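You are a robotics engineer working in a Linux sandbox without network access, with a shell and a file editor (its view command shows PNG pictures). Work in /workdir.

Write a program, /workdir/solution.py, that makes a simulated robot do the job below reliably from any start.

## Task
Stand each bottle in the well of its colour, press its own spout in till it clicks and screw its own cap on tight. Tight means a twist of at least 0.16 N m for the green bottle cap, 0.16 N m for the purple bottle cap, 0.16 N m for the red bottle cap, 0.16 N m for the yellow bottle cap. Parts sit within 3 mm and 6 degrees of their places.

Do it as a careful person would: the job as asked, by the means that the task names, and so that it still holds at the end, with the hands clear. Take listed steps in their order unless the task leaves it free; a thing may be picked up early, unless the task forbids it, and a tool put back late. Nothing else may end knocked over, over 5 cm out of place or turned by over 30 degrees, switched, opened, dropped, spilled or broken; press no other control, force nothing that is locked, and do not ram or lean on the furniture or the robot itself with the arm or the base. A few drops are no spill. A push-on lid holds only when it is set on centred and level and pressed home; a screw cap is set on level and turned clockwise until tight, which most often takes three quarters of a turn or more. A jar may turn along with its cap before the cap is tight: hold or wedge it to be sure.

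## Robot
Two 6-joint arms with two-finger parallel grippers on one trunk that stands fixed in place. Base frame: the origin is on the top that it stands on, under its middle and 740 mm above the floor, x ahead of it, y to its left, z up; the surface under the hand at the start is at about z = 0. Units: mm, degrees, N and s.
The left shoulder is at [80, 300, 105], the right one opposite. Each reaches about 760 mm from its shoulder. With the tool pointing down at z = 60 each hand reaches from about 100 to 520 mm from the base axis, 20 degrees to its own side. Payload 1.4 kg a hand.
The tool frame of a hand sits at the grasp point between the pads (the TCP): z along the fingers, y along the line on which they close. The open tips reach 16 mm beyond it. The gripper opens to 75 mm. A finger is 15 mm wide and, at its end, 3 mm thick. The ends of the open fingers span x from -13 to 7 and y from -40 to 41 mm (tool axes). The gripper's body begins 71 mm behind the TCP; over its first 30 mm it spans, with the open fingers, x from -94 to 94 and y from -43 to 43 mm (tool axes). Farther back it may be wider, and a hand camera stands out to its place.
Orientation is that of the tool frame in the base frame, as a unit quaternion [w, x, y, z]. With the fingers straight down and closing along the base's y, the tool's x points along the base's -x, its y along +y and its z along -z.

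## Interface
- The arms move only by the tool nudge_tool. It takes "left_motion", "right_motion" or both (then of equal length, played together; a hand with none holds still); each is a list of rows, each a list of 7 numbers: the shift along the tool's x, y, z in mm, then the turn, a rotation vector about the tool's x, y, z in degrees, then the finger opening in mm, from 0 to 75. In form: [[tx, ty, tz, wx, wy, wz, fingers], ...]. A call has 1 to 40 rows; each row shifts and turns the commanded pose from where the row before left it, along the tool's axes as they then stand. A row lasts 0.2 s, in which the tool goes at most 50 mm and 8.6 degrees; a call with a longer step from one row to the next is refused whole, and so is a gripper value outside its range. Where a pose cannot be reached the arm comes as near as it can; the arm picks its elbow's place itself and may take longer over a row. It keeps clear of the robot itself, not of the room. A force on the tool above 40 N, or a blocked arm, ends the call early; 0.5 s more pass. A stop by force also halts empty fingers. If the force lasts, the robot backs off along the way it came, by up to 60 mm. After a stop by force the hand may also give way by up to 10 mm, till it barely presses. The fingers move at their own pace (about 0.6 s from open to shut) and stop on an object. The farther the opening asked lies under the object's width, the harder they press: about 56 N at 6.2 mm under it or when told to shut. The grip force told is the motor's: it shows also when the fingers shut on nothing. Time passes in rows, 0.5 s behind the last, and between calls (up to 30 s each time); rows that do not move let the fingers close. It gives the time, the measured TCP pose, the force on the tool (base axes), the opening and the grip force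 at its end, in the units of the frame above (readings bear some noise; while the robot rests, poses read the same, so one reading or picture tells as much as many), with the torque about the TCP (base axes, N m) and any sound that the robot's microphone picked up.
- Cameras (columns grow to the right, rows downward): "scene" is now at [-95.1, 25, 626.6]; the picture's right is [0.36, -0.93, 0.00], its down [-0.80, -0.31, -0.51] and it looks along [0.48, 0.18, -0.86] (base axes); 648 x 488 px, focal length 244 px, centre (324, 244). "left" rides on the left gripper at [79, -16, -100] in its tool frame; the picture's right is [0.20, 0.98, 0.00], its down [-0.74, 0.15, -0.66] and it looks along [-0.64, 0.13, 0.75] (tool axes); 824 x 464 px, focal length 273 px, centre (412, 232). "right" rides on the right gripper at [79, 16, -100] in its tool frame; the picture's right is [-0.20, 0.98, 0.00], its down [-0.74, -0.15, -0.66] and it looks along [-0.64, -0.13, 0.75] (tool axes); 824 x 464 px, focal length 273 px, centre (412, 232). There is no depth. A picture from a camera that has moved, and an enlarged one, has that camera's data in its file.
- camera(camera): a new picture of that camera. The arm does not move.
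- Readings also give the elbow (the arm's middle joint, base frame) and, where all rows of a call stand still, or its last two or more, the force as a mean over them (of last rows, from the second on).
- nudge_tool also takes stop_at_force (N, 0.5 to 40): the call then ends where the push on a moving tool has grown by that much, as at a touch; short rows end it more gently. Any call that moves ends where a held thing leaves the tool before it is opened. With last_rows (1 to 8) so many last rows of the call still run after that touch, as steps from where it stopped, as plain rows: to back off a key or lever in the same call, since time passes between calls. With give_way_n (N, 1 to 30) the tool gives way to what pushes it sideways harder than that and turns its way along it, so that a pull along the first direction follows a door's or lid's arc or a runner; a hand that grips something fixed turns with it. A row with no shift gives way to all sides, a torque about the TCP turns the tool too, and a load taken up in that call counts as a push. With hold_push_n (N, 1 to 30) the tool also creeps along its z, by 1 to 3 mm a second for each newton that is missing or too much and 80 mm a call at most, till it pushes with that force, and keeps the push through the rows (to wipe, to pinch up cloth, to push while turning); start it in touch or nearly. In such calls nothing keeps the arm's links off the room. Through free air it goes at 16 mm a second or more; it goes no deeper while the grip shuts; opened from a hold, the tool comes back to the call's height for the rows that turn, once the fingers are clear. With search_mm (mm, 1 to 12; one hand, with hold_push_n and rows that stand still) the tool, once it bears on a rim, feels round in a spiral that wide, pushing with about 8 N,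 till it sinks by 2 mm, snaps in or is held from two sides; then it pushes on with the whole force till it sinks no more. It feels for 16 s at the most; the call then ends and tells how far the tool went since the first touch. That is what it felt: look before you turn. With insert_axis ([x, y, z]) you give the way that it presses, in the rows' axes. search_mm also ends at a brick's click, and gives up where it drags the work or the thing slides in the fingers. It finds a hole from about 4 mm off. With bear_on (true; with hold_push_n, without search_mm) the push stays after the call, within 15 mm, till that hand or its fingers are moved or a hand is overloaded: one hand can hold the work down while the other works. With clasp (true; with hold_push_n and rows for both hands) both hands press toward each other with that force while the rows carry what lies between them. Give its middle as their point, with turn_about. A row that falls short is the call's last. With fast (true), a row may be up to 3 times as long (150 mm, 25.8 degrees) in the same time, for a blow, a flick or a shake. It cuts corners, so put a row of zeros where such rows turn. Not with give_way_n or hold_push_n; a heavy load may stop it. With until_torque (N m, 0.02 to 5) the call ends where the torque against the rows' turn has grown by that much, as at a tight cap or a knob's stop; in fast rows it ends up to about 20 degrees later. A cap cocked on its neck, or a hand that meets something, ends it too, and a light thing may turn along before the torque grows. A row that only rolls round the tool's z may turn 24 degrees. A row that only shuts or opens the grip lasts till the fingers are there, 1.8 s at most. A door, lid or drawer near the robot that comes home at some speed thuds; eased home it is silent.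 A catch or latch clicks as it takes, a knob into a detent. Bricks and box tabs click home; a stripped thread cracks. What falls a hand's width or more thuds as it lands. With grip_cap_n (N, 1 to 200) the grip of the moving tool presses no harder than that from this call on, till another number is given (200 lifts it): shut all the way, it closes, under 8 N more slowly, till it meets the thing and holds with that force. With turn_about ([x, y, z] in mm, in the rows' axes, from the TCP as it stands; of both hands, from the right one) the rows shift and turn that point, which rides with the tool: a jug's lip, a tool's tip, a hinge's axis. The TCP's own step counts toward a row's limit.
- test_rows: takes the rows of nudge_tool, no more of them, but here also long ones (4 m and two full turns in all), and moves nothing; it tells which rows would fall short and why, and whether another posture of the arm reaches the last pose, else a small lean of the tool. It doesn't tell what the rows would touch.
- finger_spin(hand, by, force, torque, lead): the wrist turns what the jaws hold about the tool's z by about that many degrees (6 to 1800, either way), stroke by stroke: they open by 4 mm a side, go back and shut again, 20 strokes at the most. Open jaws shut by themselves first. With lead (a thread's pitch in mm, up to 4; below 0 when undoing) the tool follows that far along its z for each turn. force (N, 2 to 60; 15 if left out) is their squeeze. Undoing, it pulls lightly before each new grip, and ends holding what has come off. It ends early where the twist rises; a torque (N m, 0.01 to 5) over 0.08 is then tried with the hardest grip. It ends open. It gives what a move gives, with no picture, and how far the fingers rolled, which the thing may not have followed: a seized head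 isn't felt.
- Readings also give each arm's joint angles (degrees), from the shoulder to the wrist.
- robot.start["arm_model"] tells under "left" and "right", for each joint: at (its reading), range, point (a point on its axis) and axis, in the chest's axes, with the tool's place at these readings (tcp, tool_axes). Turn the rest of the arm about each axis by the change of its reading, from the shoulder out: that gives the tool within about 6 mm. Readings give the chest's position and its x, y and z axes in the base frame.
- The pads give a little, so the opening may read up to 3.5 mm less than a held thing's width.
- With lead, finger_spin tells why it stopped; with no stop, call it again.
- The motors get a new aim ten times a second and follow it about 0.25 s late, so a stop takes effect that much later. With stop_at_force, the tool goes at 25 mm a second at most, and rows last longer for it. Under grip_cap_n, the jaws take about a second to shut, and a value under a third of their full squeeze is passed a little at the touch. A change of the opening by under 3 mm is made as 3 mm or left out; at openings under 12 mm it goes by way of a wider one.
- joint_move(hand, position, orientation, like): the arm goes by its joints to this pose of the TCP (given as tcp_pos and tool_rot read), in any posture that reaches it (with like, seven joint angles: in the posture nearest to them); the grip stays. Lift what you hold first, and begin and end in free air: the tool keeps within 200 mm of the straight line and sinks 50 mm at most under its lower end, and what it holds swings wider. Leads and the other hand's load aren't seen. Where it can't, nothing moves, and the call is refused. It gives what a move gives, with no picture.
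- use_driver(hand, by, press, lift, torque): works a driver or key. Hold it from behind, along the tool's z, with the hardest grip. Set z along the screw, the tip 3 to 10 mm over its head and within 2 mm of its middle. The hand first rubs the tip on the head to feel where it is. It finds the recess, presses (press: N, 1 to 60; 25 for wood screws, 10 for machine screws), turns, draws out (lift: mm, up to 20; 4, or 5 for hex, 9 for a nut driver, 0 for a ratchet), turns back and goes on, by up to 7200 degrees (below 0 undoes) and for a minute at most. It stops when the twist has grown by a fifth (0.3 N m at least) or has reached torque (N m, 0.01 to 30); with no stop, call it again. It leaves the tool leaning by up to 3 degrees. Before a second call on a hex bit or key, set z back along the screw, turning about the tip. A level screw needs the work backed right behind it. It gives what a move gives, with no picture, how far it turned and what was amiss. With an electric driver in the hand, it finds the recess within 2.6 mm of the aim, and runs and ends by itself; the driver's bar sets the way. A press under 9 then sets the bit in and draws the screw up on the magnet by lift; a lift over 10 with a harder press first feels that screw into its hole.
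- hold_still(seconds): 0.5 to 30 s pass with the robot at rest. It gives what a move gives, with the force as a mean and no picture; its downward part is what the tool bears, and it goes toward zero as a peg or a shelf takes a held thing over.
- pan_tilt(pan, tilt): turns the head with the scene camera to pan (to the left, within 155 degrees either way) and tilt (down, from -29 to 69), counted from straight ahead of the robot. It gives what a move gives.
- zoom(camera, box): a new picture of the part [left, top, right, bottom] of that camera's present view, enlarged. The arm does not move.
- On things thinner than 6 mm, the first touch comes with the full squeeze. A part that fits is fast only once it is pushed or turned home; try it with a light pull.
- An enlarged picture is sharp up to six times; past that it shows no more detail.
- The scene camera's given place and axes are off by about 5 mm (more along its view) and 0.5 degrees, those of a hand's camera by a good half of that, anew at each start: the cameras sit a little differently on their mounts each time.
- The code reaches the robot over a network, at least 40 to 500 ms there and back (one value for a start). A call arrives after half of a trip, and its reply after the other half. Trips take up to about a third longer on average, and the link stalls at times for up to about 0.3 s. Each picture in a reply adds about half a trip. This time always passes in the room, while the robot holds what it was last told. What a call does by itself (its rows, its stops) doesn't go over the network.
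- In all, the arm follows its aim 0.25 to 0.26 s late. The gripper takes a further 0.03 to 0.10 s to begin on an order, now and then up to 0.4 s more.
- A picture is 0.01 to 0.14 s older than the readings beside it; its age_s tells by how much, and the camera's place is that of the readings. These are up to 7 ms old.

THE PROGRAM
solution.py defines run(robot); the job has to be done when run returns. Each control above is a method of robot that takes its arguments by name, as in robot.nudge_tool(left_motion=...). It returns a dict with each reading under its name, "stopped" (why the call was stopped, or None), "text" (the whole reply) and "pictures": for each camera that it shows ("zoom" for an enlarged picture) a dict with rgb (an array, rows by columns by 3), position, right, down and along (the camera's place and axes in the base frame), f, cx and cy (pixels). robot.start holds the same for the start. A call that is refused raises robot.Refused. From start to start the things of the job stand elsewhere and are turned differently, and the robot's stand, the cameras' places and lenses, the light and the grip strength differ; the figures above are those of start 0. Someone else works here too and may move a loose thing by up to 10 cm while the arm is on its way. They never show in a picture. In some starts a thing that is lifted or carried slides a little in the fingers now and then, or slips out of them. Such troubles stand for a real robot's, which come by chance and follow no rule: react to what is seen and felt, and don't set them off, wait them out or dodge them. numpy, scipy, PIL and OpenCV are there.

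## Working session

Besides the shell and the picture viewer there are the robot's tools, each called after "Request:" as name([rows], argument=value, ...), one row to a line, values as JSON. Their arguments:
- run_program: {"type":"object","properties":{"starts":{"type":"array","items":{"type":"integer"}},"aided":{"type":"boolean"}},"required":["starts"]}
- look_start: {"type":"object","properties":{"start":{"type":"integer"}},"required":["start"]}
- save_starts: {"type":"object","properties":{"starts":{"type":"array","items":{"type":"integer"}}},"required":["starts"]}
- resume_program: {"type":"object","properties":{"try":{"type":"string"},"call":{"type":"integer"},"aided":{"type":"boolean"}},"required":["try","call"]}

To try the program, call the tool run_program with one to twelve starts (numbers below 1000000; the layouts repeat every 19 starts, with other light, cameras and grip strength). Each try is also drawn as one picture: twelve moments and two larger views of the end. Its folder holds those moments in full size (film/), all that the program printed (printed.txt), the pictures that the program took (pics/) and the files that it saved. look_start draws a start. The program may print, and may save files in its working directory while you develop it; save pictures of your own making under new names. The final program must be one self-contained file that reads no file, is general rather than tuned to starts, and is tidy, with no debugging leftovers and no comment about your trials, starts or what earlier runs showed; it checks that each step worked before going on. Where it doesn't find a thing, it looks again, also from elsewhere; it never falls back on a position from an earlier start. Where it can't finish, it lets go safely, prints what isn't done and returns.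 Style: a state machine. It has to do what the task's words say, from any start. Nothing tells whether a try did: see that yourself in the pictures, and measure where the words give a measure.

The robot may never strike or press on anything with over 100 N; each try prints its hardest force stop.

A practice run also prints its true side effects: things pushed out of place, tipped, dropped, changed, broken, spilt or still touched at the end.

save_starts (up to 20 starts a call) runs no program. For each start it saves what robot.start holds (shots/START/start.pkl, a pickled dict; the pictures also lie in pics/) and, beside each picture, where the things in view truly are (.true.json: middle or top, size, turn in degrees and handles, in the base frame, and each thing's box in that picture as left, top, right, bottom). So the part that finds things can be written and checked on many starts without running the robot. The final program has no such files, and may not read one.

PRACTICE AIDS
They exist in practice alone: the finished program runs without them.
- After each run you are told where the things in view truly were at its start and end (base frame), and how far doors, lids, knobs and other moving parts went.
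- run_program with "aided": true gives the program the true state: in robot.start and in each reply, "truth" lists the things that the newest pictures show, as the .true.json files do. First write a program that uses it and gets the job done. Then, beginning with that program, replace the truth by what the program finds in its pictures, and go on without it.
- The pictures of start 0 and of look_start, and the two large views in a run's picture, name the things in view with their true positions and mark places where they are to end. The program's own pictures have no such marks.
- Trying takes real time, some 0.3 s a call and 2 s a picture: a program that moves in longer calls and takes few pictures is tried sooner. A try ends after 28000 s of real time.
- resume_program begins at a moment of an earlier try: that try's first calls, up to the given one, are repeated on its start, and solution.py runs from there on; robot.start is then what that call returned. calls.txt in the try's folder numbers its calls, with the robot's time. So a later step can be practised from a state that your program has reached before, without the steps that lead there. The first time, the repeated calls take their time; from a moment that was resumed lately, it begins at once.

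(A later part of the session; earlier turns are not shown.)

```bash
cd /workdir && cat src/60_planner.py
```

```text
# ---------------------------------------------------------------- planning

FAR = 40.0                      # clearances are not told apart beyond this
OWN_GAP = 10.0                  # the robot keeps this far from itself
INWARD = 97.0                   # swung farther in, an arm is shut in behind the head's mast
JOINT_TRAVEL = np.array([6, 5, 4, 3, 2.5, 1.2])                 # rough mm for each degree


def hand_spheres(sign, opening):
    """Spheres (x, y, z, radius) that cover a hand, in the tool's frame."""
    spheres = []
    for z in (14.6, 10, 4, -4, -14, -26, -40, -56):
        radius = np.interp(z, (-56, -15, 16), (13, 5, 1.3))
        edge = -4.3 - 0.907 * (16 - z) if z > -50 else -98
        spheres += [[x, side * (opening / 2 + radius), z, radius] for side in (1, -1)
                    for x in np.linspace(edge + 1.3 * radius, 7 - radius, 3 + (z < -20))]
    spheres += [[x, y, -76, 14] for x in (-84, -58, -32, -5) for y in (-38, 0, 38)]
    spheres += [[x, -sign * y, -107, 12] for x, y in ((10, 6), (35, 10), (60, 14))]
    camera = shift(87, -sign * 17, -109) @ turn(Z, -11.5 * sign) @ turn(Y, -41)
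    spheres += [[*corner, 8] for corner in apply(camera, grid(*[[-7, 7]] * 3))]
    return np.array(spheres + [[-44, 0, -108, 36], [-44, 0, -160, 40]])


LINK_SPHERES = (np.array([[0, 0, 160, 45], [0, 0, 210, 50], [0, 0, 264, 62]]),
                np.array([[60, 0, 55, 42], [125, 0, 60, 38], [185, 0, 60, 38]]),
                np.array([[0, 0, 0, 45], [74, 0, 50, 40]]))


def robot_solids():
    solids = [solid(58, 58, 0, 50, 58), solid(32, 32, 0, 700, 32)]
    for y in (300, -300):
        solids += [solid(42, 105, 0, 22, 0, shift(60, y)), solid(60, 60, 0, 140, 60, shift(65, y))]
    return solids


def skin(shape):
    """Points all over a part, as spheres without size."""
    points = [apply(at, prism(half[0], half[1], corner, -half[2] * share, half[2] * share)[3::6])
              for at, half, corner in shape.solids for share in ((1, 0.33) if half[2] > 15 else (1,))]
    return np.insert(np.vstack(points), 3, 0, 1)


class Space:
    """The room that one arm has to move in, with a part in its hand or not."""

    def __init__(self, world, arm, other_arm, changes=None, load=None):
        """`changes` gives other poses for some things, or None to leave them out."""
        self.arm, self.load = arm, load
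        self.solids = [(at, np.add(half, OWN_GAP), corner + OWN_GAP) for at, half, corner in robot_solids() + other_arm]
        for thing in world.things():
            pose = (changes or {}).get(thing, thing.pose)
            if pose is not None and thing.held is None:
                self.solids += [(pose @ at, half, corner) for at, half, corner in thing.shape.solids]
        if world.rack.pose is not None:
            self.solids.append(solid(2000, 200, 0, 2000, 0, world.rack.pose @ shift(y=-WALL - 200)))

    def distances(self, centres, radii):
        """From each sphere to the nearest solid."""
        points, radii = centres.reshape(-1, 3), np.broadcast_to(radii, centres.shape[:-1]).ravel()
        gaps = np.full(len(points), FAR)
        low, high = (points - radii[:, None] - FAR).T.copy(), (points + radii[:, None] + FAR).T.copy()
        for at, half, corner in self.solids:
            extent = np.abs(at[:3, :3]) @ half
            near = np.flatnonzero(low[Z] < at[Z, 3] + extent[Z])
            for axis in (X, Y):
                near = near[(low[axis, near] < at[axis, 3] + extent[axis]) & (high[axis, near] > at[axis, 3] - extent[axis])]
            if len(near):
                over = np.abs((points[near] - at[:3, 3]) @ at[:3, :3]) - half
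                flat = over[:, :2] + corner
                aside = norm(np.maximum(flat, 0)) + np.minimum(flat.max(1), 0) - corner
                gap = np.hypot(np.maximum(aside, 0), np.maximum(over[:, 2], 0)) + np.minimum(np.maximum(aside, over[:, 2]), 0)
                gaps[near] = np.minimum(gaps[near], gap - radii[near])
        return gaps.reshape(centres.shape[:-1])

    def clearances(self, q, opening):
        """For each posture, the gap to the things and the robot itself, and the gap to the table."""
        frames = self.arm.frames(q)
        hand = hand_spheres(self.arm.sign, opening)
        if self.load is not None:
            points = skin(self.load.shape)
            hand = np.vstack([hand, np.column_stack([apply(self.load.held, points[:, :3]), points[:, 3]])])
        spheres = (*LINK_SPHERES, hand)
        centres = np.concatenate([apply(frame, group[:, :3]) for frame, group in zip(frames, spheres)], 1)
        radii = np.vstack(spheres)[:, 3]
        beside = apply(inv(frames[0]) @ frames[3], hand[:, :3])
        beside[..., Z] -= np.clip(beside[..., Z], 0, 264)
        own = (norm(beside) - hand[:, 3] - 45 - OWN_GAP).min(1)
        return np.minimum(self.distances(centres, radii).min(1), own), (centres[..., Z] - radii).min(1)

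    def gaps(self, q, opening):
        """For each posture, the least gap; far below 0 where it isn't allowed at all."""
        gaps = np.full(len(q), -99.0)
        allowed = joint_reserve(q) > -1
        if self.load is not None and self.load.kind == 'bottle':
            allowed[allowed] = tilt(self.arm.tool(q[allowed]) @ self.load.held) < max(16, tilt(self.load.pose) + 5)
        if allowed.any():
            gaps[allowed] = np.minimum(*self.clearances(q[allowed], opening))
        return gaps

    def route(self, goal, opening, gap):
        """Joint-space corners of a free way to the goal, or None. Near its ends the gap may be less."""
        ends = np.array([np.clip(self.arm.q, LOWEST, HIGHEST), goal])
        end_gaps, end_places = self.gaps(ends, opening), self.arm.tool(ends)[:, :3, 3]
        if end_gaps[1] < 0:
            return None

        def free(q):
            away = norm(self.arm.tool(q)[:, None, :3, 3] - end_places)
            return self.gaps(q, opening) >= np.minimum(gap, (end_gaps - 1 + 0.15 * away).min(1))

        def joined(a, b):
            return free(np.linspace(a, b, int(norm((b - a) * JOINT_TRAVEL) / 10) + 3)).all()

        if joined(*ends):
            return ends[1:]
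        for count in (60, 150, 300):
            shares = np.clip(RNG.uniform(-0.3, 1.3, (12 * count, 1)), 0, 1)
            spread = RNG.uniform(0.1, 1, shares.shape) * [14, 18, 22, 28, 22, 30] * (count / 60)**0.4
            nodes = ends[0] + shares * (ends[1] - ends[0])
            nodes[::4, 1:5] = FOLDED[1:5]
            nodes += spread * (RNG.normal(size=spread.shape) - [0, 0.4, 0, 0, 0, 0])
            nodes = np.vstack([ends, nodes[free(nodes)][:count]])
            lengths = norm((nodes[:, None] - nodes) * JOINT_TRAVEL) + 25
            checked = set()
            for _ in range(2 * count):
                distance, before = dijkstra(lengths, indices=0, return_predecessors=True)
                if np.isinf(distance[1]):
                    break
                way = [1]
                while way[0]:
                    way.insert(0, before[way[0]])
                for a, b in zip(way, way[1:]):
                    if (a, b) not in checked and not joined(nodes[a], nodes[b]):
                        lengths[a, b] = lengths[b, a] = np.inf
                        break
                    checked.add((a, b))
                else:
                    return nodes[way[1:]]
        return None


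class Hold:
    """A way to hold a part: the tool's pose in the part's frame, at each spin that comes to the same.

    The hand may come to it rolled; the part then tilts into the hold as the fingers close.
    """

    def __init__(self, width, tool, spins, cost=0.0, skew_cost=1 / 8, roll=0.0):
        self.width, self.spins, self.cost, self.skew_cost = width, spins, cost, skew_cost
        self.held, self.tools = inv(tool), turn(Z, spins) @ tool @ turn(Z, roll)


def pinch(height, depth, lean, across=1.0):
    """The fingers close on a part's axis at a height, `depth` along them. A lean above 0 puts the camera low."""
    return shift(z=height) @ turn(Y, 180 - lean) @ shift(-across, 0, -depth)


def end_pinches(length, depth, across=1.0):
    return [shift(z=length / 2) @ turn(X, way) @ shift(-across, 0, -depth) for way in (90, -90)]


ANY_SPIN, SQUARE_SPINS = np.arange(0, 360, 15), np.arange(0, 360, 90)
# Rolled to one side, the camera clears the table with the hand nearly level, which reaches farthest.
FAR_REACHES = ((82, 70, 0), (82, 77, 0), (85, 79.5, 0), (85, 82.3, 18), (85, 82.3, -18), (85, 84.8, 25), (85, 84.8, -25))
FLAT_LEANS = np.array([-155, -150, -145, -140, -130, 130, 140, 145, 150, 155])

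# Holds with which a part can be fitted, and further ones that serve only to lay it elsewhere.
HOLDS = {
    'bottle': [Hold(36, pinch(57, 0, lean, -2), SQUARE_SPINS, abs(lean - 25) / 30) for lean in range(-90, 91, 10)]
    + [Hold(21.5, turn(Z, spin) @ pinch(81, 9, lean), SQUARE_SPINS, 3 + abs(lean - 30) / 40)
       for lean in range(10, 91, 10) for spin in range(0, 90, 15)],
    'spout': [Hold(20.4, pinch(15.5, 10, lean), ANY_SPIN, abs(lean - 65) / 25) for lean in range(0, 121, 10)]
    + [Hold(20.4, pinch(max(15.5, 9.2 - 0.14 * lean), 10, lean), ANY_SPIN, 2.5 + abs(lean + 55) / 20)
       for lean in range(-70, 0, 10)],
    'cap': [Hold(32, pinch(height, 5, lean), ANY_SPIN, cost + min(abs(lean - 60), 45 + abs(lean + 55)) / 30, skew_cost)
            for height, cost, skew_cost in ((29, 0, 1 / 2), (24, 0.3, 1 / 6)) for lean in range(-120, 121, 10)]}
SPARE_HOLDS = {
    'bottle': [Hold(21.5, turn(Z, spin) @ pinch(height, depth, lean), SQUARE_SPINS, cost, roll=roll)
               for height, lean, roll in FAR_REACHES for depth, cost in ((10, 4), (12, 5.5), (14, 8.5), (16, 14))
               for spin in range(0, 90, 6)],
    'spout': [Hold(20.4, pinch(14.5, depth, lean), ANY_SPIN, depth / 4)
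              for lean in (*FLAT_LEANS, *(FLAT_LEANS + 180), -115, -95, -80) for depth in (11, 15)]
    + [Hold(10, pinch(21.5, 15, lean), ANY_SPIN, 4) for lean in range(-30, 31, 15)]
    + [Hold(13.5, pinch(4, 12, lean), ANY_SPIN, 5) for lean in range(-150, 151, 15) if abs(lean) > 50]
    + [Hold(32, tool, ANY_SPIN, 5) for depth in (10, 14) for tool in end_pinches(32, depth)],
    'cap': [Hold(32, pinch(height, depth, lean), ANY_SPIN, depth - 8) for lean in (*FLAT_LEANS, *(FLAT_LEANS + 180))
            for height, depth in ((3, 14), (7, 11), (22, 11), (37, 11), (41, 14))]
    + [Hold(44, turn(Z, spin) @ tool, ANY_SPIN, 3 + depth / 6 + across / 5, depth / 100)
       for depth, across in ((5, 1), (12, 1), (18, 1), (16, 7), (22, 7), (16, 11), (22, 11))
       for tool in end_pinches(44, depth, across) for spin in (0, 5, 10)]}
PRESS_HOLDS = [Hold(0, pinch(18.8, 16, lean, 3), ANY_SPIN, abs(lean - 10) / 5) for lean in range(5, 36, 5)]
SCREW_HOLDS = [Hold(32, pinch(28, 4, lean), ANY_SPIN, abs(lean - 15) / 10) for lean in range(10, 41, 5)]
RISES = np.array([0, 8, 20, 35])
SKEWS = np.array([0, -12, 12, -24, 24])                         # a part turns square as the fingers close


def hold_costs(space, poses, holds, rises=RISES, back=0.5, spares=(14, 7), most_roll=35):
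    """What each hold costs at each spin, for a part at these poses, and the opening to come with."""
    tools = poses[..., None, None, :, :] @ np.array([hold.tools for hold in holds])
    roll = np.degrees(np.arcsin(np.minimum(np.abs(tools[..., Z, Y]), 1)))
    q = np.full(roll.shape + (len(rises), 6), np.nan)
    level = (roll < most_roll) & (tools[..., Z, Z] < 0.3)
    q[level] = space.arm.joints(raised(tools[level][:, None], rises, back))
    reserve = joint_reserve(q).min(-1)
    widths = np.array([[hold.width] for hold in holds]) + 0 * roll
    costs, openings = np.full(roll.shape, np.inf), np.zeros(roll.shape)
    for width in np.unique(widths):
        for spare in spares:
            rest = (widths == width) & (reserve > 0.5) & (costs > 3)
            if rest.any():
                gap, table = (gaps.reshape(-1, len(rises)).min(1)
                              for gaps in space.clearances(q[rest].reshape(-1, 6), width + spare))
                cost = np.where((gap > 0) & (table > 0.5), 12 / spare + 8 * np.exp(-np.abs(gap) / 4), np.inf)
                openings[rest] = np.where(cost < costs[rest], width + spare, openings[rest])
                costs[rest] = np.minimum(cost, costs[rest])
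    swing, yaw, wring = (q[..., 0, joint] for joint in (0, 4, 5))
    strain = (yaw / 70)**2 + (wring / 130)**2 + np.maximum(STRETCHED + 3 - q[..., 2].min(-1), 0) / 3
    strain += np.clip(-space.arm.sign * swing - INWARD, 0, 15)
    return costs + 3 * np.exp(-np.maximum(reserve, 0) / 4) + roll / 8 + np.nan_to_num(strain), openings


def lookouts(space, points, height, count, least_dip):
    """Free postures, all above a height, in which the hand's camera looks down on one of the points."""
    around = turn(Z, RNG.uniform(0, 360, count)) @ turn(X, 90 + RNG.uniform(least_dip, 90, count))
    around = around @ turn(Z, RNG.uniform(0, 360, count))
    aside = turn(X, RNG.uniform(-28, -10, count)) @ turn(Y, RNG.uniform(-20, 20, count))
    cameras = shift(*RNG.choice(points, count).T) @ around @ shift(z=-RNG.uniform(150, 330, count)) @ aside
    q = space.arm.joints(cameras @ inv(space.arm.mount))
    q = q[(joint_reserve(q) > 3) & (space.arm.sign * q[:, 0] > -INWARD)]
    return q[(np.transpose(space.clearances(q, OPEN)) > (35, height)).all(1)] if len(q) else q


class Move:
    """A part's way in one hand: how it is taken, and where it is set down."""

    def __init__(self, cost, part, arm, hold, tool, opening):
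        self.cost, self.part, self.arm, self.hold, self.tool, self.opening = cost, part, arm, hold, tool, opening
        self.origin, self.goal = part.pose, None                # no goal stands for the part's own place
        self.drop = 0                                           # how far above its goal it is let go
        self.troubles = 0


def cheapest(moves):
    return min((move for move in moves if move and move.cost < np.inf), key=lambda move: move.cost, default=None)


class Planner:
    """Chooses what to move next, with which arm and hold."""

    def __init__(self, world, arms):
        self.world, self.arms = world, arms
        self.failed = []                                        # moves that did not work out

    @property
    def able(self):
        return [arm for arm in self.arms if arm.calibrated]

    def other(self, arm):
        return self.arms[1 - self.arms.index(arm)]

    def space(self, arm, changes=None, load=None, now=False):
        """The arm's room, with the other arm where it is now or else parked."""
        other = self.other(arm)
        return Space(self.world, arm, other.solids(other.q if now else other.parking), changes, load)

    def parking(self, arm):
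        """The folded posture farthest out that leaves enough room."""
        return arm.parkings[np.minimum(self.space(arm).gaps(arm.parkings, OPEN), 15).argmax()]

    def filled_rack(self):
        return {bottle: self.world.seat(bottle) for bottle in self.world.of_kind('bottle') if not bottle.placed}

    def picks(self, arm, part, holds, changes=None, skews=SKEWS[:1], like=None):
        """The best way to take the part with each of the holds; one like a given move is preferred."""
        changes = changes or {}
        poses = shift(*part.middle) @ turn(Z, skews) @ shift(*-part.middle) @ part.pose
        costs, openings = hold_costs(self.space(arm, {**changes, part: None}), poses[:1], holds)
        if len(skews) > 1:
            more = hold_costs(self.space(arm, changes), poses[1:], holds, spares=(16, 24))
            askew = np.outer(np.abs(skews[1:]), [hold.skew_cost for hold in holds])[..., None]
            costs, openings = np.vstack([costs, more[0] + askew]), np.vstack([openings, more[1]])
        tools = poses[:, None, None] @ np.array([hold.tools for hold in holds])
        for move in self.failed:
            if move.part is part and move.arm is arm:
                costs += 3 * (norm((tools - move.tool)[..., :3, :3]).max(-1) < 0.3) * (norm(tools[..., :3, 3] - move.tool[:3, 3]) < 15)
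        if like:
            costs += np.minimum(8 * norm((tools - like.tool)[..., :3, :3]).max(-1), 2)
        moves = []
        for i, hold in enumerate(holds):
            skew, spin = np.unravel_index(costs[:, i].argmin(), costs[:, i].shape)
            moves.append(Move(costs[skew, i, spin] + hold.cost, part, arm, hold, tools[skew, i, spin], openings[skew, i, spin]))
        return moves

    def any_picks(self, part, changes=None):
        """Ways to take the part at all, the best first."""
        moves = []
        for holds, skews in ((HOLDS[part.kind], SKEWS[:1]), (HOLDS[part.kind] + SPARE_HOLDS[part.kind], SKEWS)):
            if not moves or moves[0].cost > 6:
                moves = sorted((move for arm in self.able for move in self.picks(arm, part, holds, changes, skews)
                                if move.cost < np.inf), key=lambda move: move.cost)
        return moves

    def seat_costs(self, arm, part, holds, changes=None):
        """What it costs to fit the part with each hold at each spin, and the opening to leave with."""
        rises = np.linspace(0, WAY_IN[part.kind] + 12, 5)
        return hold_costs(self.space(arm, {**(changes or {}), part: None}), self.world.seat(part), holds, rises, 0)

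    def direct(self, part, like=None):
        """The best move that brings the part straight to its place."""
        if self.world.in_the_way(part):
            return None
        holds, moves = HOLDS[part.kind], []
        for arm in [like.arm] if like else self.able:
            seat_costs = self.seat_costs(arm, part, holds)[0].min(1)
            holds_left = [hold for hold, cost in zip(holds, seat_costs) if cost < np.inf]
            if holds_left:
                for move, cost in zip(self.picks(arm, part, holds_left, skews=SKEWS[:3], like=like), seat_costs[seat_costs < np.inf]):
                    move.cost += cost
                    moves.append(move)
        return cheapest(moves)

    def spots(self, part):
        """Free poses on the table to lay a part down in, each with the cost of fitting it from there."""
        rests = turn(Z, np.arange(0, 90, 15)) if part.kind == 'bottle' else np.vstack(
            [turn(Z, np.arange(0, 360, 30)) @ part.shape.lying, [np.eye(4)] * 2])
        places = self.world.rack.pose @ shift(*RNG.uniform((-280, -200), (280, 200), (1200, 2)).T)
        changes = {part: None}
        room = self.space(self.arms[0], changes).distances(places[:, :3, 3] + [0, 0, 15], 45)
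        poses = places[np.argsort(-np.minimum(room, 20), kind='stable')[:min(400, (room > 0).sum())]]
        poses = poses @ RNG.choice(rests, len(poses))
        changes = {**self.filled_rack(), part: None}
        costs = 25 + norm(poses[:, :2, 3] - self.world.rack.pose[:2, 3] / 2) / 30
        for arm in self.able:
            holds = HOLDS[part.kind]
            seat_costs = self.seat_costs(arm, part, holds, changes)[0].min(1) + [hold.cost for hold in holds]
            best = [i for i in np.argsort(seat_costs)[:10] if seat_costs[i] < np.inf]
            if best:
                picks = hold_costs(self.space(arm, changes), poses, [holds[i] for i in best], spares=(14,), most_roll=10)[0]
                costs = np.minimum(costs, (picks.min(2) + seat_costs[best]).min(1))
        return poses, costs + 2 * (part.kind == 'spout') * (tilt(poses) < 1)

    def best_spot(self, arm, part, hold, spots):
        poses, costs = spots
        costs = costs + hold_costs(self.space(arm, {part: None}), poses, [hold], spares=(10,), most_roll=27)[0].min((1, 2))
        return costs.min(), poses[costs.argmin()]

    def unloading(self, move, hold):
        """Where to lay down a part as it is truly held, and from how high: as planned, else elsewhere."""
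        choices = [] if move.goal is None else [(move.goal[None], np.zeros(1))]
        choices.append(self.spots(move.part))
        for drop in range(0, 16, 3):
            for poses, costs in choices:
                cost, pose = self.best_spot(move.arm, move.part, hold, (shift(z=drop) @ poses, costs))
                if cost < np.inf:
                    return shift(z=-drop) @ pose, drop
        return move.origin, 0

    def staged(self, part):
        """The best move that lays the part down where it is easier to take."""
        moves = self.any_picks(part)
        moves = moves[:6] + moves[6::max(1, len(moves) // 8)]
        spots = moves and self.spots(part)
        for move in moves:
            cost, move.goal = self.best_spot(move.arm, part, move.hold, spots)
            move.cost += cost
        return cheapest(moves)

    def revised(self, old):
        """The move planned again, for the same hand, with its part where it is now."""
        if old.goal is None:
            return self.direct(old.part, old)
        move = cheapest(self.picks(old.arm, old.part, [old.hold], skews=SKEWS, like=old))
        if move:
            move.goal = old.goal
        move = move or self.staged(old.part)
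        return move if move and move.arm is old.arm else None

    def hopeful(self, part):
        """A move for a part that seems just out of reach, if it were nearer. The hand's look will tell."""
        pose = part.pose
        way = min(((arm.base - pose)[:2, 3] for arm in self.able), key=norm)
        part.pose = shift(*12 * way / norm(way)) @ pose
        move, part.pose = self.staged(part), pose
        return move

    def pressing(self, spout):
        """The best way to come down on a spout's flange from above."""
        moves = []
        for arm in self.able:
            costs, _ = hold_costs(self.space(arm, {spout: None}), spout.pose, PRESS_HOLDS, RISES[:3], 0, (13,))
            for hold, row in zip(PRESS_HOLDS, costs):
                moves.append(Move(row.min() + hold.cost + arm.parked, spout, arm, hold,
                                  spout.pose @ hold.tools[row.argmin()], 13))
        return cheapest(moves)

    def screwing(self, cap):
        """The best way to turn a cap in strokes; the move's tool is at the start of one."""
        moves = []
        for arm in self.able:
            costs, _ = hold_costs(self.space(arm, {cap: None}), cap.pose, SCREW_HOLDS, np.array([-10, 6, 22]), 0, (12,))
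            for steps in (2, 3, 4, 6, 8, 10, 12):
                worst = np.max([np.roll(costs, step, 1) for step in range(steps + 1)], 0)
                for hold, row in zip(SCREW_HOLDS, worst):
                    moves.append(Move(row.min() + hold.cost + arm.parked + 24 / steps, cap, arm, hold,
                                      cap.pose @ hold.tools[row.argmin()], 44))
                    moves[-1].stroke = steps * ANY_SPIN[1]
        return cheapest(moves)

    def hemmed_in(self, part):
        """Whether the part will be much harder to take once the bottles stand in the rack."""
        later = cheapest(self.any_picks(part, self.filled_rack()))
        if later and later.cost < 7:
            return False
        now = cheapest(self.any_picks(part))
        return now and (not later or later.cost > now.cost + 2)

    def choose(self, parts):
        """The next move toward fitting one of these parts, or None."""
        loose = [part for part in self.world.parts.values() if part.pose is not None and part.pending and not part.placed]
        for part in loose if parts[0].kind == 'bottle' else ():
            if part.kind != 'bottle' and self.hemmed_in(part) and (move := self.staged(part)):
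                return move
        move = cheapest(self.direct(part) for part in parts)
        if move and move.cost < 18:
            return move
        for part in parts:
            staged = None if self.world.in_the_way(part) else self.staged(part)
            if staged and (not move or part is move.part and staged.cost < move.cost):
                return staged
        if move:
            return move
        places = np.array([part.middle for part in parts] + [self.world.seat(part)[:3, 3] for part in parts])
        distances = {other: norm((places - other.middle)[:, :2]).min() for other in loose if other.tries < 3}
        blockers = [other for other in sorted(distances, key=distances.get) if distances[other] < 110]
        return next(filter(None, map(self.staged, blockers)), None) or next(filter(None, map(self.hopeful, parts)), None)
```

```bash
cd /workdir && cat src/50_arm.py src/20_things.py
```

```text
# ---------------------------------------------------------------- an arm

LOWEST = np.array([-140, -30, -71, -86.5, -80, -115])           # joint limits, with some reserve
HIGHEST = np.array([140, 112, 80, 86.5, 80, 115])
STIFFNESS = np.array([80, 80, 80, 10, 10, 10])                  # of the joints, N m / rad
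STRETCHED = -60.0                                               # with a straighter elbow the arm is unsteady
FOLDED = np.array([0, -20, 12, 82, 0, 0])
SWINGS = np.array([58, 45, 30, 15, 0])                          # outward, to park a folded arm
OPEN = 75.0
MOUNT_DOUBT = np.diag([4, 4, 4, 0.3, 0.3, 0.3])**2

# How far an arm may truly be from its readings: its stand, its joints' zeros, its hand, three
# sags under its own weight, and what changes from one posture to the next.
ERROR_SPREAD = np.array([12, 12, 4, 0.6, 0.6, 1, 0.5, 1, 1, 3, 3, 3, 3, 3, 3, 1, 1, 1, 0.3, 0.7, 0.4,
                         0.5, 0.5, 0.5, 0.12, 0.12, 0.12])
STAND, ZEROS, HAND, SAG, PASSING = (slice(*ends) for ends in ((0, 6), (6, 12), (12, 18), (18, 21), (21, 27)))


def finger_pieces(width, back=-4.0):
    """The two fingers as convex pieces in the tool's frame, from their tips to z = back."""
    thick, edge = 2.7 + 0.168 * (16 - back), -4.3 - 0.907 * (16 - back)
    corners = np.array([[7, 0, 15.1], [6.1, 0, 16], [6.1, 2.7, 16], [7, 2.7, 15.1], [-4.3, 0, 16], [-4.3, 2.7, 16],
                        [7, 0, back], [7, thick, back], [edge, 0, back], [edge, thick - 1, back]])
    return [(corners + [0, width / 2, 0]) * [1, side, 1] for side in (1, -1)]


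def joint_reserve(q):
    return np.nan_to_num(np.minimum(q - LOWEST, HIGHEST - q).min(-1), nan=-99)


def raised(tools, rise, back):
    """The tool lifted, and by a share of that drawn back."""
    way = np.array([0, 0, 1]) - back * tools[..., :3, Z] * [1, 1, 0]
    return shift(*np.moveaxis(way * np.asarray(rise)[..., None], -1, 0)) @ tools


class Arm:
    """Moves one arm, and learns from its camera where its hand truly is."""

    def __init__(self, robot, side):
        self.robot, self.side = robot, side
        self.sign = 1 if side == 'left' else -1
        self.base = shift(60, 300 * self.sign, 105)
        self.note(robot.start)
        self.aim = self.reading                                 # the commanded pose
        self.aim_known = True
        self.bias = np.zeros(6)                                 # what the joints' aims must lead by
        self.opening, self.heard = OPEN, ''
        self.first_q = self.q
        self.parkings = FOLDED + np.outer(self.sign * SWINGS, np.eye(6)[0])
        self.parking = self.parkings[0]
        picture = robot.start['pictures'][side]
        self.mount = self.given_mount = inv(self.reading) @ camera_pose(picture)
        self.white = white_of(picture['rgb'])
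        self.errors, self.covariance = np.zeros(len(ERROR_SPREAD)), np.diag(ERROR_SPREAD**2)
        self.mount_known = self.calibrated = False
        self.calibrations = 0

    def note(self, reply):
        rotation = Rotation.from_quat(np.roll(reply[self.side + '_tool_rot'], -1))
        self.reply, self.reading = reply, make_pose(rotation, reply[self.side + '_tcp_pos'])

    @property
    def q(self):
        return solve_chain(inv(self.base) @ self.reading)

    @property
    def pose(self):
        return self.tool(self.q)

    @property
    def aimed_q(self):
        return solve_chain(inv(self.base) @ self.aim)

    @property
    def width(self):
        return self.reply[self.side + '_grip_width']

    @property
    def parked(self):
        return np.abs(self.q - self.parking).max() < 5

    def joint_errors(self, q, errors):
        shoulder, pitch, yaw = np.radians([q[..., 1], q[..., 1:4].sum(-1), q[..., 4]])
        sag = np.zeros_like(q)
        sag[..., [1, 3, 4]] = np.stack([np.sin(shoulder), np.cos(pitch) * np.cos(yaw), np.sin(pitch) * np.sin(yaw)], -1)
        return errors[ZEROS] + sag * np.insert(errors[SAG], [0, 1, 3], 0)

    def frames(self, q, errors=None):
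        """The true frames of upper arm, forearm, wrist and tool at these joint readings."""
        errors = self.errors if errors is None else errors
        *links, tool = self.base @ twist(errors[STAND]) @ np.array(chain(q + self.joint_errors(q, errors)))
        return *links, tool @ twist(errors[HAND] + errors[PASSING])

    def tool(self, q, errors=None):
        return self.frames(q, errors)[3]

    def solids(self, q):
        upper, fore, _, tool = self.frames(q)
        return [solid(60, 60, 0, 320, 60, upper), solid(165, 45, -40, 105, 0, fore @ shift(125)),
                solid(105, 65, -270, 18, 0, tool @ shift(-5))]

    def joints(self, pose):
        """The joint readings at which the tool truly has this pose."""
        stand, hand = self.base @ twist(self.errors[STAND]), twist(self.errors[HAND] + self.errors[PASSING])
        q = solve_chain(inv(stand) @ pose @ inv(hand))
        return q - self.joint_errors(q - self.joint_errors(q, self.errors), self.errors)

    def camera_doubt(self, q):
        """How the camera's pose depends on the arm's errors, and its covariance."""
        poses = np.array([self.tool(q, self.errors + step) @ self.mount
                          for step in np.vstack([0 * self.errors, 0.01 * np.eye(len(self.errors))])])
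        slope = untwist(poses[1:] @ inv(poses[0]))
        slope[:, :3] = poses[1:, :3, 3] - poses[0, :3, 3]
        slope = slope.T / 0.01
        return slope, slope @ self.covariance @ slope.T

    def forget_posture(self):
        self.errors[PASSING] = self.covariance[PASSING] = self.covariance[:, PASSING] = 0
        drift = 0.0002 * ERROR_SPREAD**2
        drift[PASSING] = ERROR_SPREAD[PASSING]**2
        self.covariance += np.diag(drift)

    def learn(self, fit):
        """Takes in where a picture showed the camera to be (a Kalman update)."""
        slope, doubt = self.camera_doubt(self.q)
        gain = self.covariance @ slope.T @ inv(doubt)
        self.errors += gain @ fit.step
        self.covariance -= gain @ (doubt - fit.covariance) @ gain.T

    def find_mount(self):
        """Finds how the camera sits on the hand from the fingertips' outline, if that is clear."""
        fingers = Thing('fingers')
        fingers.faces = [(finger_pieces(self.width, -25), DARK)]
        picture = take_picture(self.robot, self.side, self.mount, np.vstack(finger_pieces(self.width, 6)), 7)
        view = View(picture, self.white, self.mount)
        fits = [Fit(view, [(fingers, np.eye(4), FIXED)], MOUNT_DOUBT, (4, 3, 2, 1, 0.5, 0.5), first)
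                for first in np.vstack([np.zeros(6), 4 * np.eye(6)[:3], -4 * np.eye(6)[:3]])]
        best = max(fits, key=lambda fit: fit.agreement[0])
        if best.agreement[0] > 0.6:
            self.mount, self.mount_known = best.camera, True

    def sees(self, q, point):
        """In which of the postures the point is well within the camera's picture."""
        x, y, z = apply(inv(self.tool(q) @ self.mount), point).T
        return (np.abs(x) < 1.3 * z) & (np.abs(y) < 0.7 * z)

    def view(self, points=None, margin=0.0):
        """A picture from the hand, enlarged to the given points and a margin round them."""
        picture = take_picture(self.robot, self.side, self.pose @ self.mount, points, margin)
        self.reading = camera_pose(picture) @ inv(self.given_mount)
        view = View(picture, self.white, self.pose @ self.mount)
        view.wipe(view.labels, [(finger_pieces(self.width, -50), DARK | PLAIN)], self.pose, 1)
        return view

    def command(self, path, openings=None, **options):
        """Sends joint aims, one to a row. Says whether all rows were played."""
        poses = self.base @ chain(path)[3]
        openings = np.broadcast_to(self.opening if openings is None else openings, len(poses))
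        self.opening = float(openings[-1])
        steps = untwist(inv(np.concatenate([[self.aim], poses[:-1]])) @ poses)
        rows = np.column_stack([steps, openings]).tolist()
        for first in range(0, len(rows), 40):
            self.note(self.robot.nudge_tool(**{self.side + '_motion': rows[first:first + 40]}, **options))
            self.heard += self.reply.get('heard') or ''
            if self.reply['stopped'] or any('out of reach' in key for key in self.reply):
                self.aim, self.aim_known = self.reading, False
                return False
        self.aim = poses[-1]
        return True

    def rows_through(self, corners, pace=25.0):
        """Joint aims from the present one through the corners, at most `pace` mm apart."""
        rows = [self.aimed_q]
        for corner in corners:
            poses = chain(np.linspace(rows[-1], corner, 9))[3]
            steps = untwist(inv(poses[:-1]) @ poses[1:])
            count = 8 * max(norm(steps[:, :3]).max() / pace, norm(steps[:, 3:]).max() / 7.5)
            count = max(count, np.abs(corner - rows[-1]).max() / 7.5, 1)
            rows += list(np.linspace(rows[-1], corner, int(np.ceil(count)) + 1)[1:])
        return np.array(rows[1:])

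    def move(self, corners, pace=25.0):
        if joint_reserve(np.array(corners)).min() < -5:
            raise Trouble(f'a pose is out of the {self.side} arm\'s reach')
        if not self.command(self.rows_through(list(corners) + [corners[-1]], pace)):
            raise Trouble(f'the {self.side} arm was stopped: {self.reply["stopped"] or "out of reach"}')

    def follow(self, path):
        """Travels along a planned way, resting a moment at each corner."""
        self.bias = np.zeros(6)
        self.move(np.repeat(path, 2, 0))
        if not self.aim_known:
            goal = self.base @ chain(path[-1])[3]
            self.note(self.robot.joint_move(
                hand=self.side, position=goal[:3, 3].tolist(),
                orientation=np.roll(Rotation.from_matrix(goal[:3, :3]).as_quat(), 1).tolist()))
            self.aim, self.aim_known = goal, True

    def slide(self, goal, pace=8.0):
        """Moves the tool along a straight line."""
        start = self.tool(self.aimed_q - self.bias)
        step = untwist(inv(start) @ goal)
        if norm(step[:3]) > 90 or norm(step[3:]) > 20:
            raise Trouble(f'the {self.side} hand is not where it should be')
        shares = np.linspace(0, 1, int(norm(step[:3]) / pace) + 2)[1:]
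        self.move(self.joints(np.array([start @ twist(share * step) for share in shares])) + self.bias, 2 * pace)

    def settle(self, goal, tolerance, tries=8):
        """Works the tool onto a pose against the joints' friction, by damped least squares."""
        weights = np.array([1, 1, 1, 3, 3, 3])
        for _ in range(tries):
            miss = untwist(inv(self.pose) @ goal)
            if norm(miss[:3]) < tolerance and norm(miss[3:]) < 0.7:
                break
            slope = weights * untwist(inv(self.pose) @ self.tool(self.q + 0.01 * np.eye(6))) / 0.01
            step = np.linalg.solve(slope @ slope.T + 0.5 * np.eye(6), slope @ (weights * miss))
            self.bias = np.clip(self.bias + 0.6 * step / max(1, np.abs(step).max() / 2), -2.5, 2.5)
            self.move([self.joints(goal) + self.bias])

    def lead_for(self, q, force):
        """How far the joints' aims must lead for the tool to push with this force."""
        moved = self.tool(q + 0.01 * np.eye(6))[:, :3, 3] - self.tool(q)[:3, 3]
        return np.degrees(np.asarray(force) @ (moved.T / np.radians(0.01) / 1000) / STIFFNESS)

    def twist_about(self, point):
        """The torque that the hand feels about the vertical through a point."""
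        lever = (self.pose[:3, 3] - point) / 1000
        return self.reply[self.side + '_moment'][Z] + np.cross(lever, self.reply[self.side + '_mean force'])[Z]

    def relax(self):
        """Takes the aim back to where the hand is, so that it doesn't jump when it lets go."""
        self.bias = np.zeros(6)
        self.move([self.q])

    def lift(self):
        """Goes up from wherever the hand is, or up and back, as far as it can reach."""
        start = max(self.pose, self.tool(self.aimed_q - self.bias), key=lambda pose: pose[Z, 3])
        for rise, back in grid([35, 15], [0, 0.5, 1.5]):
            goal = raised(start, rise, back)
            if joint_reserve(self.joints(goal)) > -1.5:
                return self.slide(goal)

    def grip(self, opening, **options):
        if abs(opening - self.opening) > 2.9 or options:
            self.command([self.aimed_q] * 3, opening, **options)


# ---------------------------------------------------------------- the things of the job

COLOURS = {'green': 1, 'purple': 2, 'red': 4, 'yellow': 8}      # bits of a picture's labels
PAINT, WOOD, DARK, PLAIN = 15, 16, 32, 64

RACK_TOP, WELL_FLOOR, WELL_X = 31.5, 8.0, (108.0, 36.0, -36.0, -108.0)
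NECK_TOP, PLUG_LENGTH = 88.0, 9.7
RESTS_AT = {'bottle': 0.0, 'spout': 80.0, 'cap': 80.0}          # above the bottle's base, when just set on
ENDS_AT = {'bottle': 0.0, 'spout': 78.3, 'cap': 71.0}           # and when pressed or screwed home
WAY_IN = {'bottle': 23.5, 'spout': 8.0, 'cap': 31.0}            # from first touch to the rest
HOME = {'bottle': 12.0, 'spout': 4.0, 'cap': 4.0}               # this near its rest it has found its way in
PITCH = 3.0                                                     # of the caps' thread
MOST_TRIES = 12                                                 # for each part
TABLE = np.array([680, 430])                                    # how far it runs from the rack's middle
WALL = 465.0                                                    # no wall is nearer behind the rack
SHEET = turn(X, 62)                                             # the leaflet leans back


def prism(half_x, half_y, corner, low, high, taper=1.0):
    """The vertices of an upright prism with rounded corners; all corner, it is a cylinder."""
    angle = (np.arange(48) + 0.5) * np.pi / 24
    around = np.column_stack([np.cos(angle), np.sin(angle)])
    ring = np.sign(around) * [half_x - corner, half_y - corner] + corner * around
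    return np.vstack([np.insert(ring, 2, low, 1), np.insert(ring * taper, 2, high, 1)])


def rod(radius, low, high, top_radius=None):
    return prism(radius, radius, radius, low, high, (top_radius or radius) / radius)


def probes(points, bits=0, normal=(0, 0, 0)):
    """Points that show these labels (0: the thing's own colour) when they face a camera."""
    return np.array([[*point, *normal, bits] for point in points], float)


def solid(half_x, half_y, low, high, corner=0.0, at=np.eye(4)):
    return at @ shift(z=(low + high) / 2), (half_x, half_y, (high - low) / 2), corner


class Shape:
    """Convex pieces that give the outline, probes to search with, and solids to keep off.

    A part's origin is the middle of its lower end, as it is when fitted.
    """

    def __init__(self, pieces, probe_list, solids, height=0.0, radius=0.0, blinds=()):
        self.pieces, self.probes, self.solids = pieces, np.vstack(probe_list), solids
        self.height, self.radius, self.blinds = height, radius, blinds
        self.middle = np.array([0, 0, height / 2])
        self.lying = shift(z=radius) @ turn(Y, 90) @ shift(z=-height / 2)


def bottle_shape():
    marks = [probes([[0, 0, 86], [0, 0, 80]], PLAIN | DARK)]
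    for side in turn(Z, [0, 90, 180, 270]):
        marks += [probes(apply(side, grid([18], [-15, 0, 15], [3, 14, 26, 65])), 0, side[:3, 0]),
                  probes(apply(side, grid([18], [-11, 11], [35])), PLAIN | DARK, side[:3, 0]),
                  probes(apply(side, grid([16], [-15, -8, 0, 8, 15], [69.5])), 0, side[:3, :3] @ [0.5, 0, 0.7])]
    return Shape([prism(18, 18, 2.4, 0, 69.5)], marks,
                 [solid(18, 18, 0, 70, 2), solid(12, 12, 70, NECK_TOP, 12)], NECK_TOP, 18,
                 blinds=[rod(13, 70, NECK_TOP + 1)])


def spout_shape():
    pieces = [np.vstack([rod(5.75, 0, 0), rod(6.75, 1, PLUG_LENGTH)]),
              rod(10.2, PLUG_LENGTH, 18.8), rod(5.75, 18.8, 32, 1.8)]
    inner = [rod(5.6, 1.2, 6)[::8], rod(9, 10.8, 17.7)[::6], rod(3.8, 22, 30.5, 1)[::12]]
    return Shape(pieces, [probes(np.vstack(inner))],
                 [solid(7, 7, 0, 10, 7), solid(10.2, 10.2, 10, 19, 10.2), solid(4, 4, 19, 32, 4)],
                 32, 10.3)


def cap_shape():
    inner = [rod(14.5, 1.5, 42.5)[::6], rod(14.5, 15, 29)[::8], rod(6, 12, 32)[::12]]
    return Shape([np.vstack([rod(15.85, 0, 43), rod(14.85, 44, 44)])], [probes(np.vstack(inner))],
                 [solid(16, 16, 0, 44, 16)], 44, 16)


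def rack_shape():
    between = (142, 72, 0, -72, -142)
    top = [probes(grid(np.linspace(-140, 140, 9), [-30], [RACK_TOP]), WOOD),
           probes(grid(between, [-15, 5, 30], [RACK_TOP]), WOOD),
           probes(grid(np.add.outer(WELL_X, [-20, 0, 20]).ravel(), [28], [RACK_TOP]), PAINT)]
    rails = [solid(144.6, 7.4, 0, RACK_TOP, at=shift(y=y)) for y in (-26.3, 26.3)]
    blocks = [solid(17.1, 33, 0, RACK_TOP, at=shift(x)) for x in between[1:-1]]
    ends = [solid(8.8, 33, 0, RACK_TOP, at=shift(x)) for x in (-135.8, 135.8)]
    return Shape([grid([-144.6, 144.6], [-33.7, 33.7], [0, RACK_TOP])], top,
                 rails + blocks + ends + [solid(168, 14, 0, WELL_FLOOR)], RACK_TOP)


def board_shape():
    top = probes(grid(np.linspace(-96, 96, 7), [-21, 21], [15]), WOOD)
    around = probes(np.vstack([grid([-80, 0, 80], [-40, 40], [15]), grid([-115, 115], [0], [15])]), PLAIN)
    return Shape([grid([-100, 100], [-25, 25], [0, 15])], [top, around], [solid(100, 25, 0, 15)], 15)


def leaflet_shape():
    """The leaflet is known by the three racks drawn on it; its origin is under its front edge."""
    drawn = [np.linspace(start, end, 8) for start, end in (
        ([-181, 209, 0], [-88, 192, 0]), ([-51, 61, 0], [47, 46, 0]), ([85, 64, 0], [183, 64, 0]))]
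    blank = [line[::2] + [0, up, 0] for line, up in zip(drawn + drawn[::2], (-20, -21, -18, 20, 18))]
    return Shape([apply(SHEET, grid([-210, 210], [0, 300], [0]))],
                 [probes(apply(SHEET, np.vstack(drawn * 2)), PAINT | WOOD),
                  probes(apply(SHEET, np.vstack(blank)), PLAIN)],
                 [solid(215, 155, -50, 4, at=SHEET @ shift(y=150)), solid(215, 60, 0, 150, at=shift(y=140))])


SHAPES = {'fingers': Shape([], [probes([[0, 0, 0]])], []),
          'bottle': bottle_shape(), 'spout': spout_shape(), 'cap': cap_shape(),
          'rack': rack_shape(), 'board': board_shape(), 'leaflet': leaflet_shape()}
TAG = grid([-23.8, 23.8], [22.3, 34.1], [10.8, 31.9])


class Thing:
    def __init__(self, kind, colour=None):
        self.kind, self.colour, self.shape = kind, colour, SHAPES[kind]
        self.name = f'{colour} {kind}' if colour else kind
        self.bits = COLOURS.get(colour, WOOD | PAINT if kind == 'leaflet' else WOOD)
        self.tries = self.searches = 0
        self.forget()

    def forget(self):
        self.faces = [(self.shape.pieces, self.bits)]           # outlines with their labels
        self.blinds = self.shape.blinds                         # pieces that hide these
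        self.pose = None                                        # None while it isn't found
        self.held = None                                        # its pose in the tool's frame
        self.seen_from = np.inf                                 # how far off the camera was that placed it
        self.evidence = 0.0                                     # for which end of a cap is open
        self.placed = False                                     # in its well, or on its bottle
        self.done = False

    @property
    def pending(self):
        return not self.done and self.tries < MOST_TRIES

    @property
    def middle(self):
        return apply(self.pose, self.shape.middle)
```

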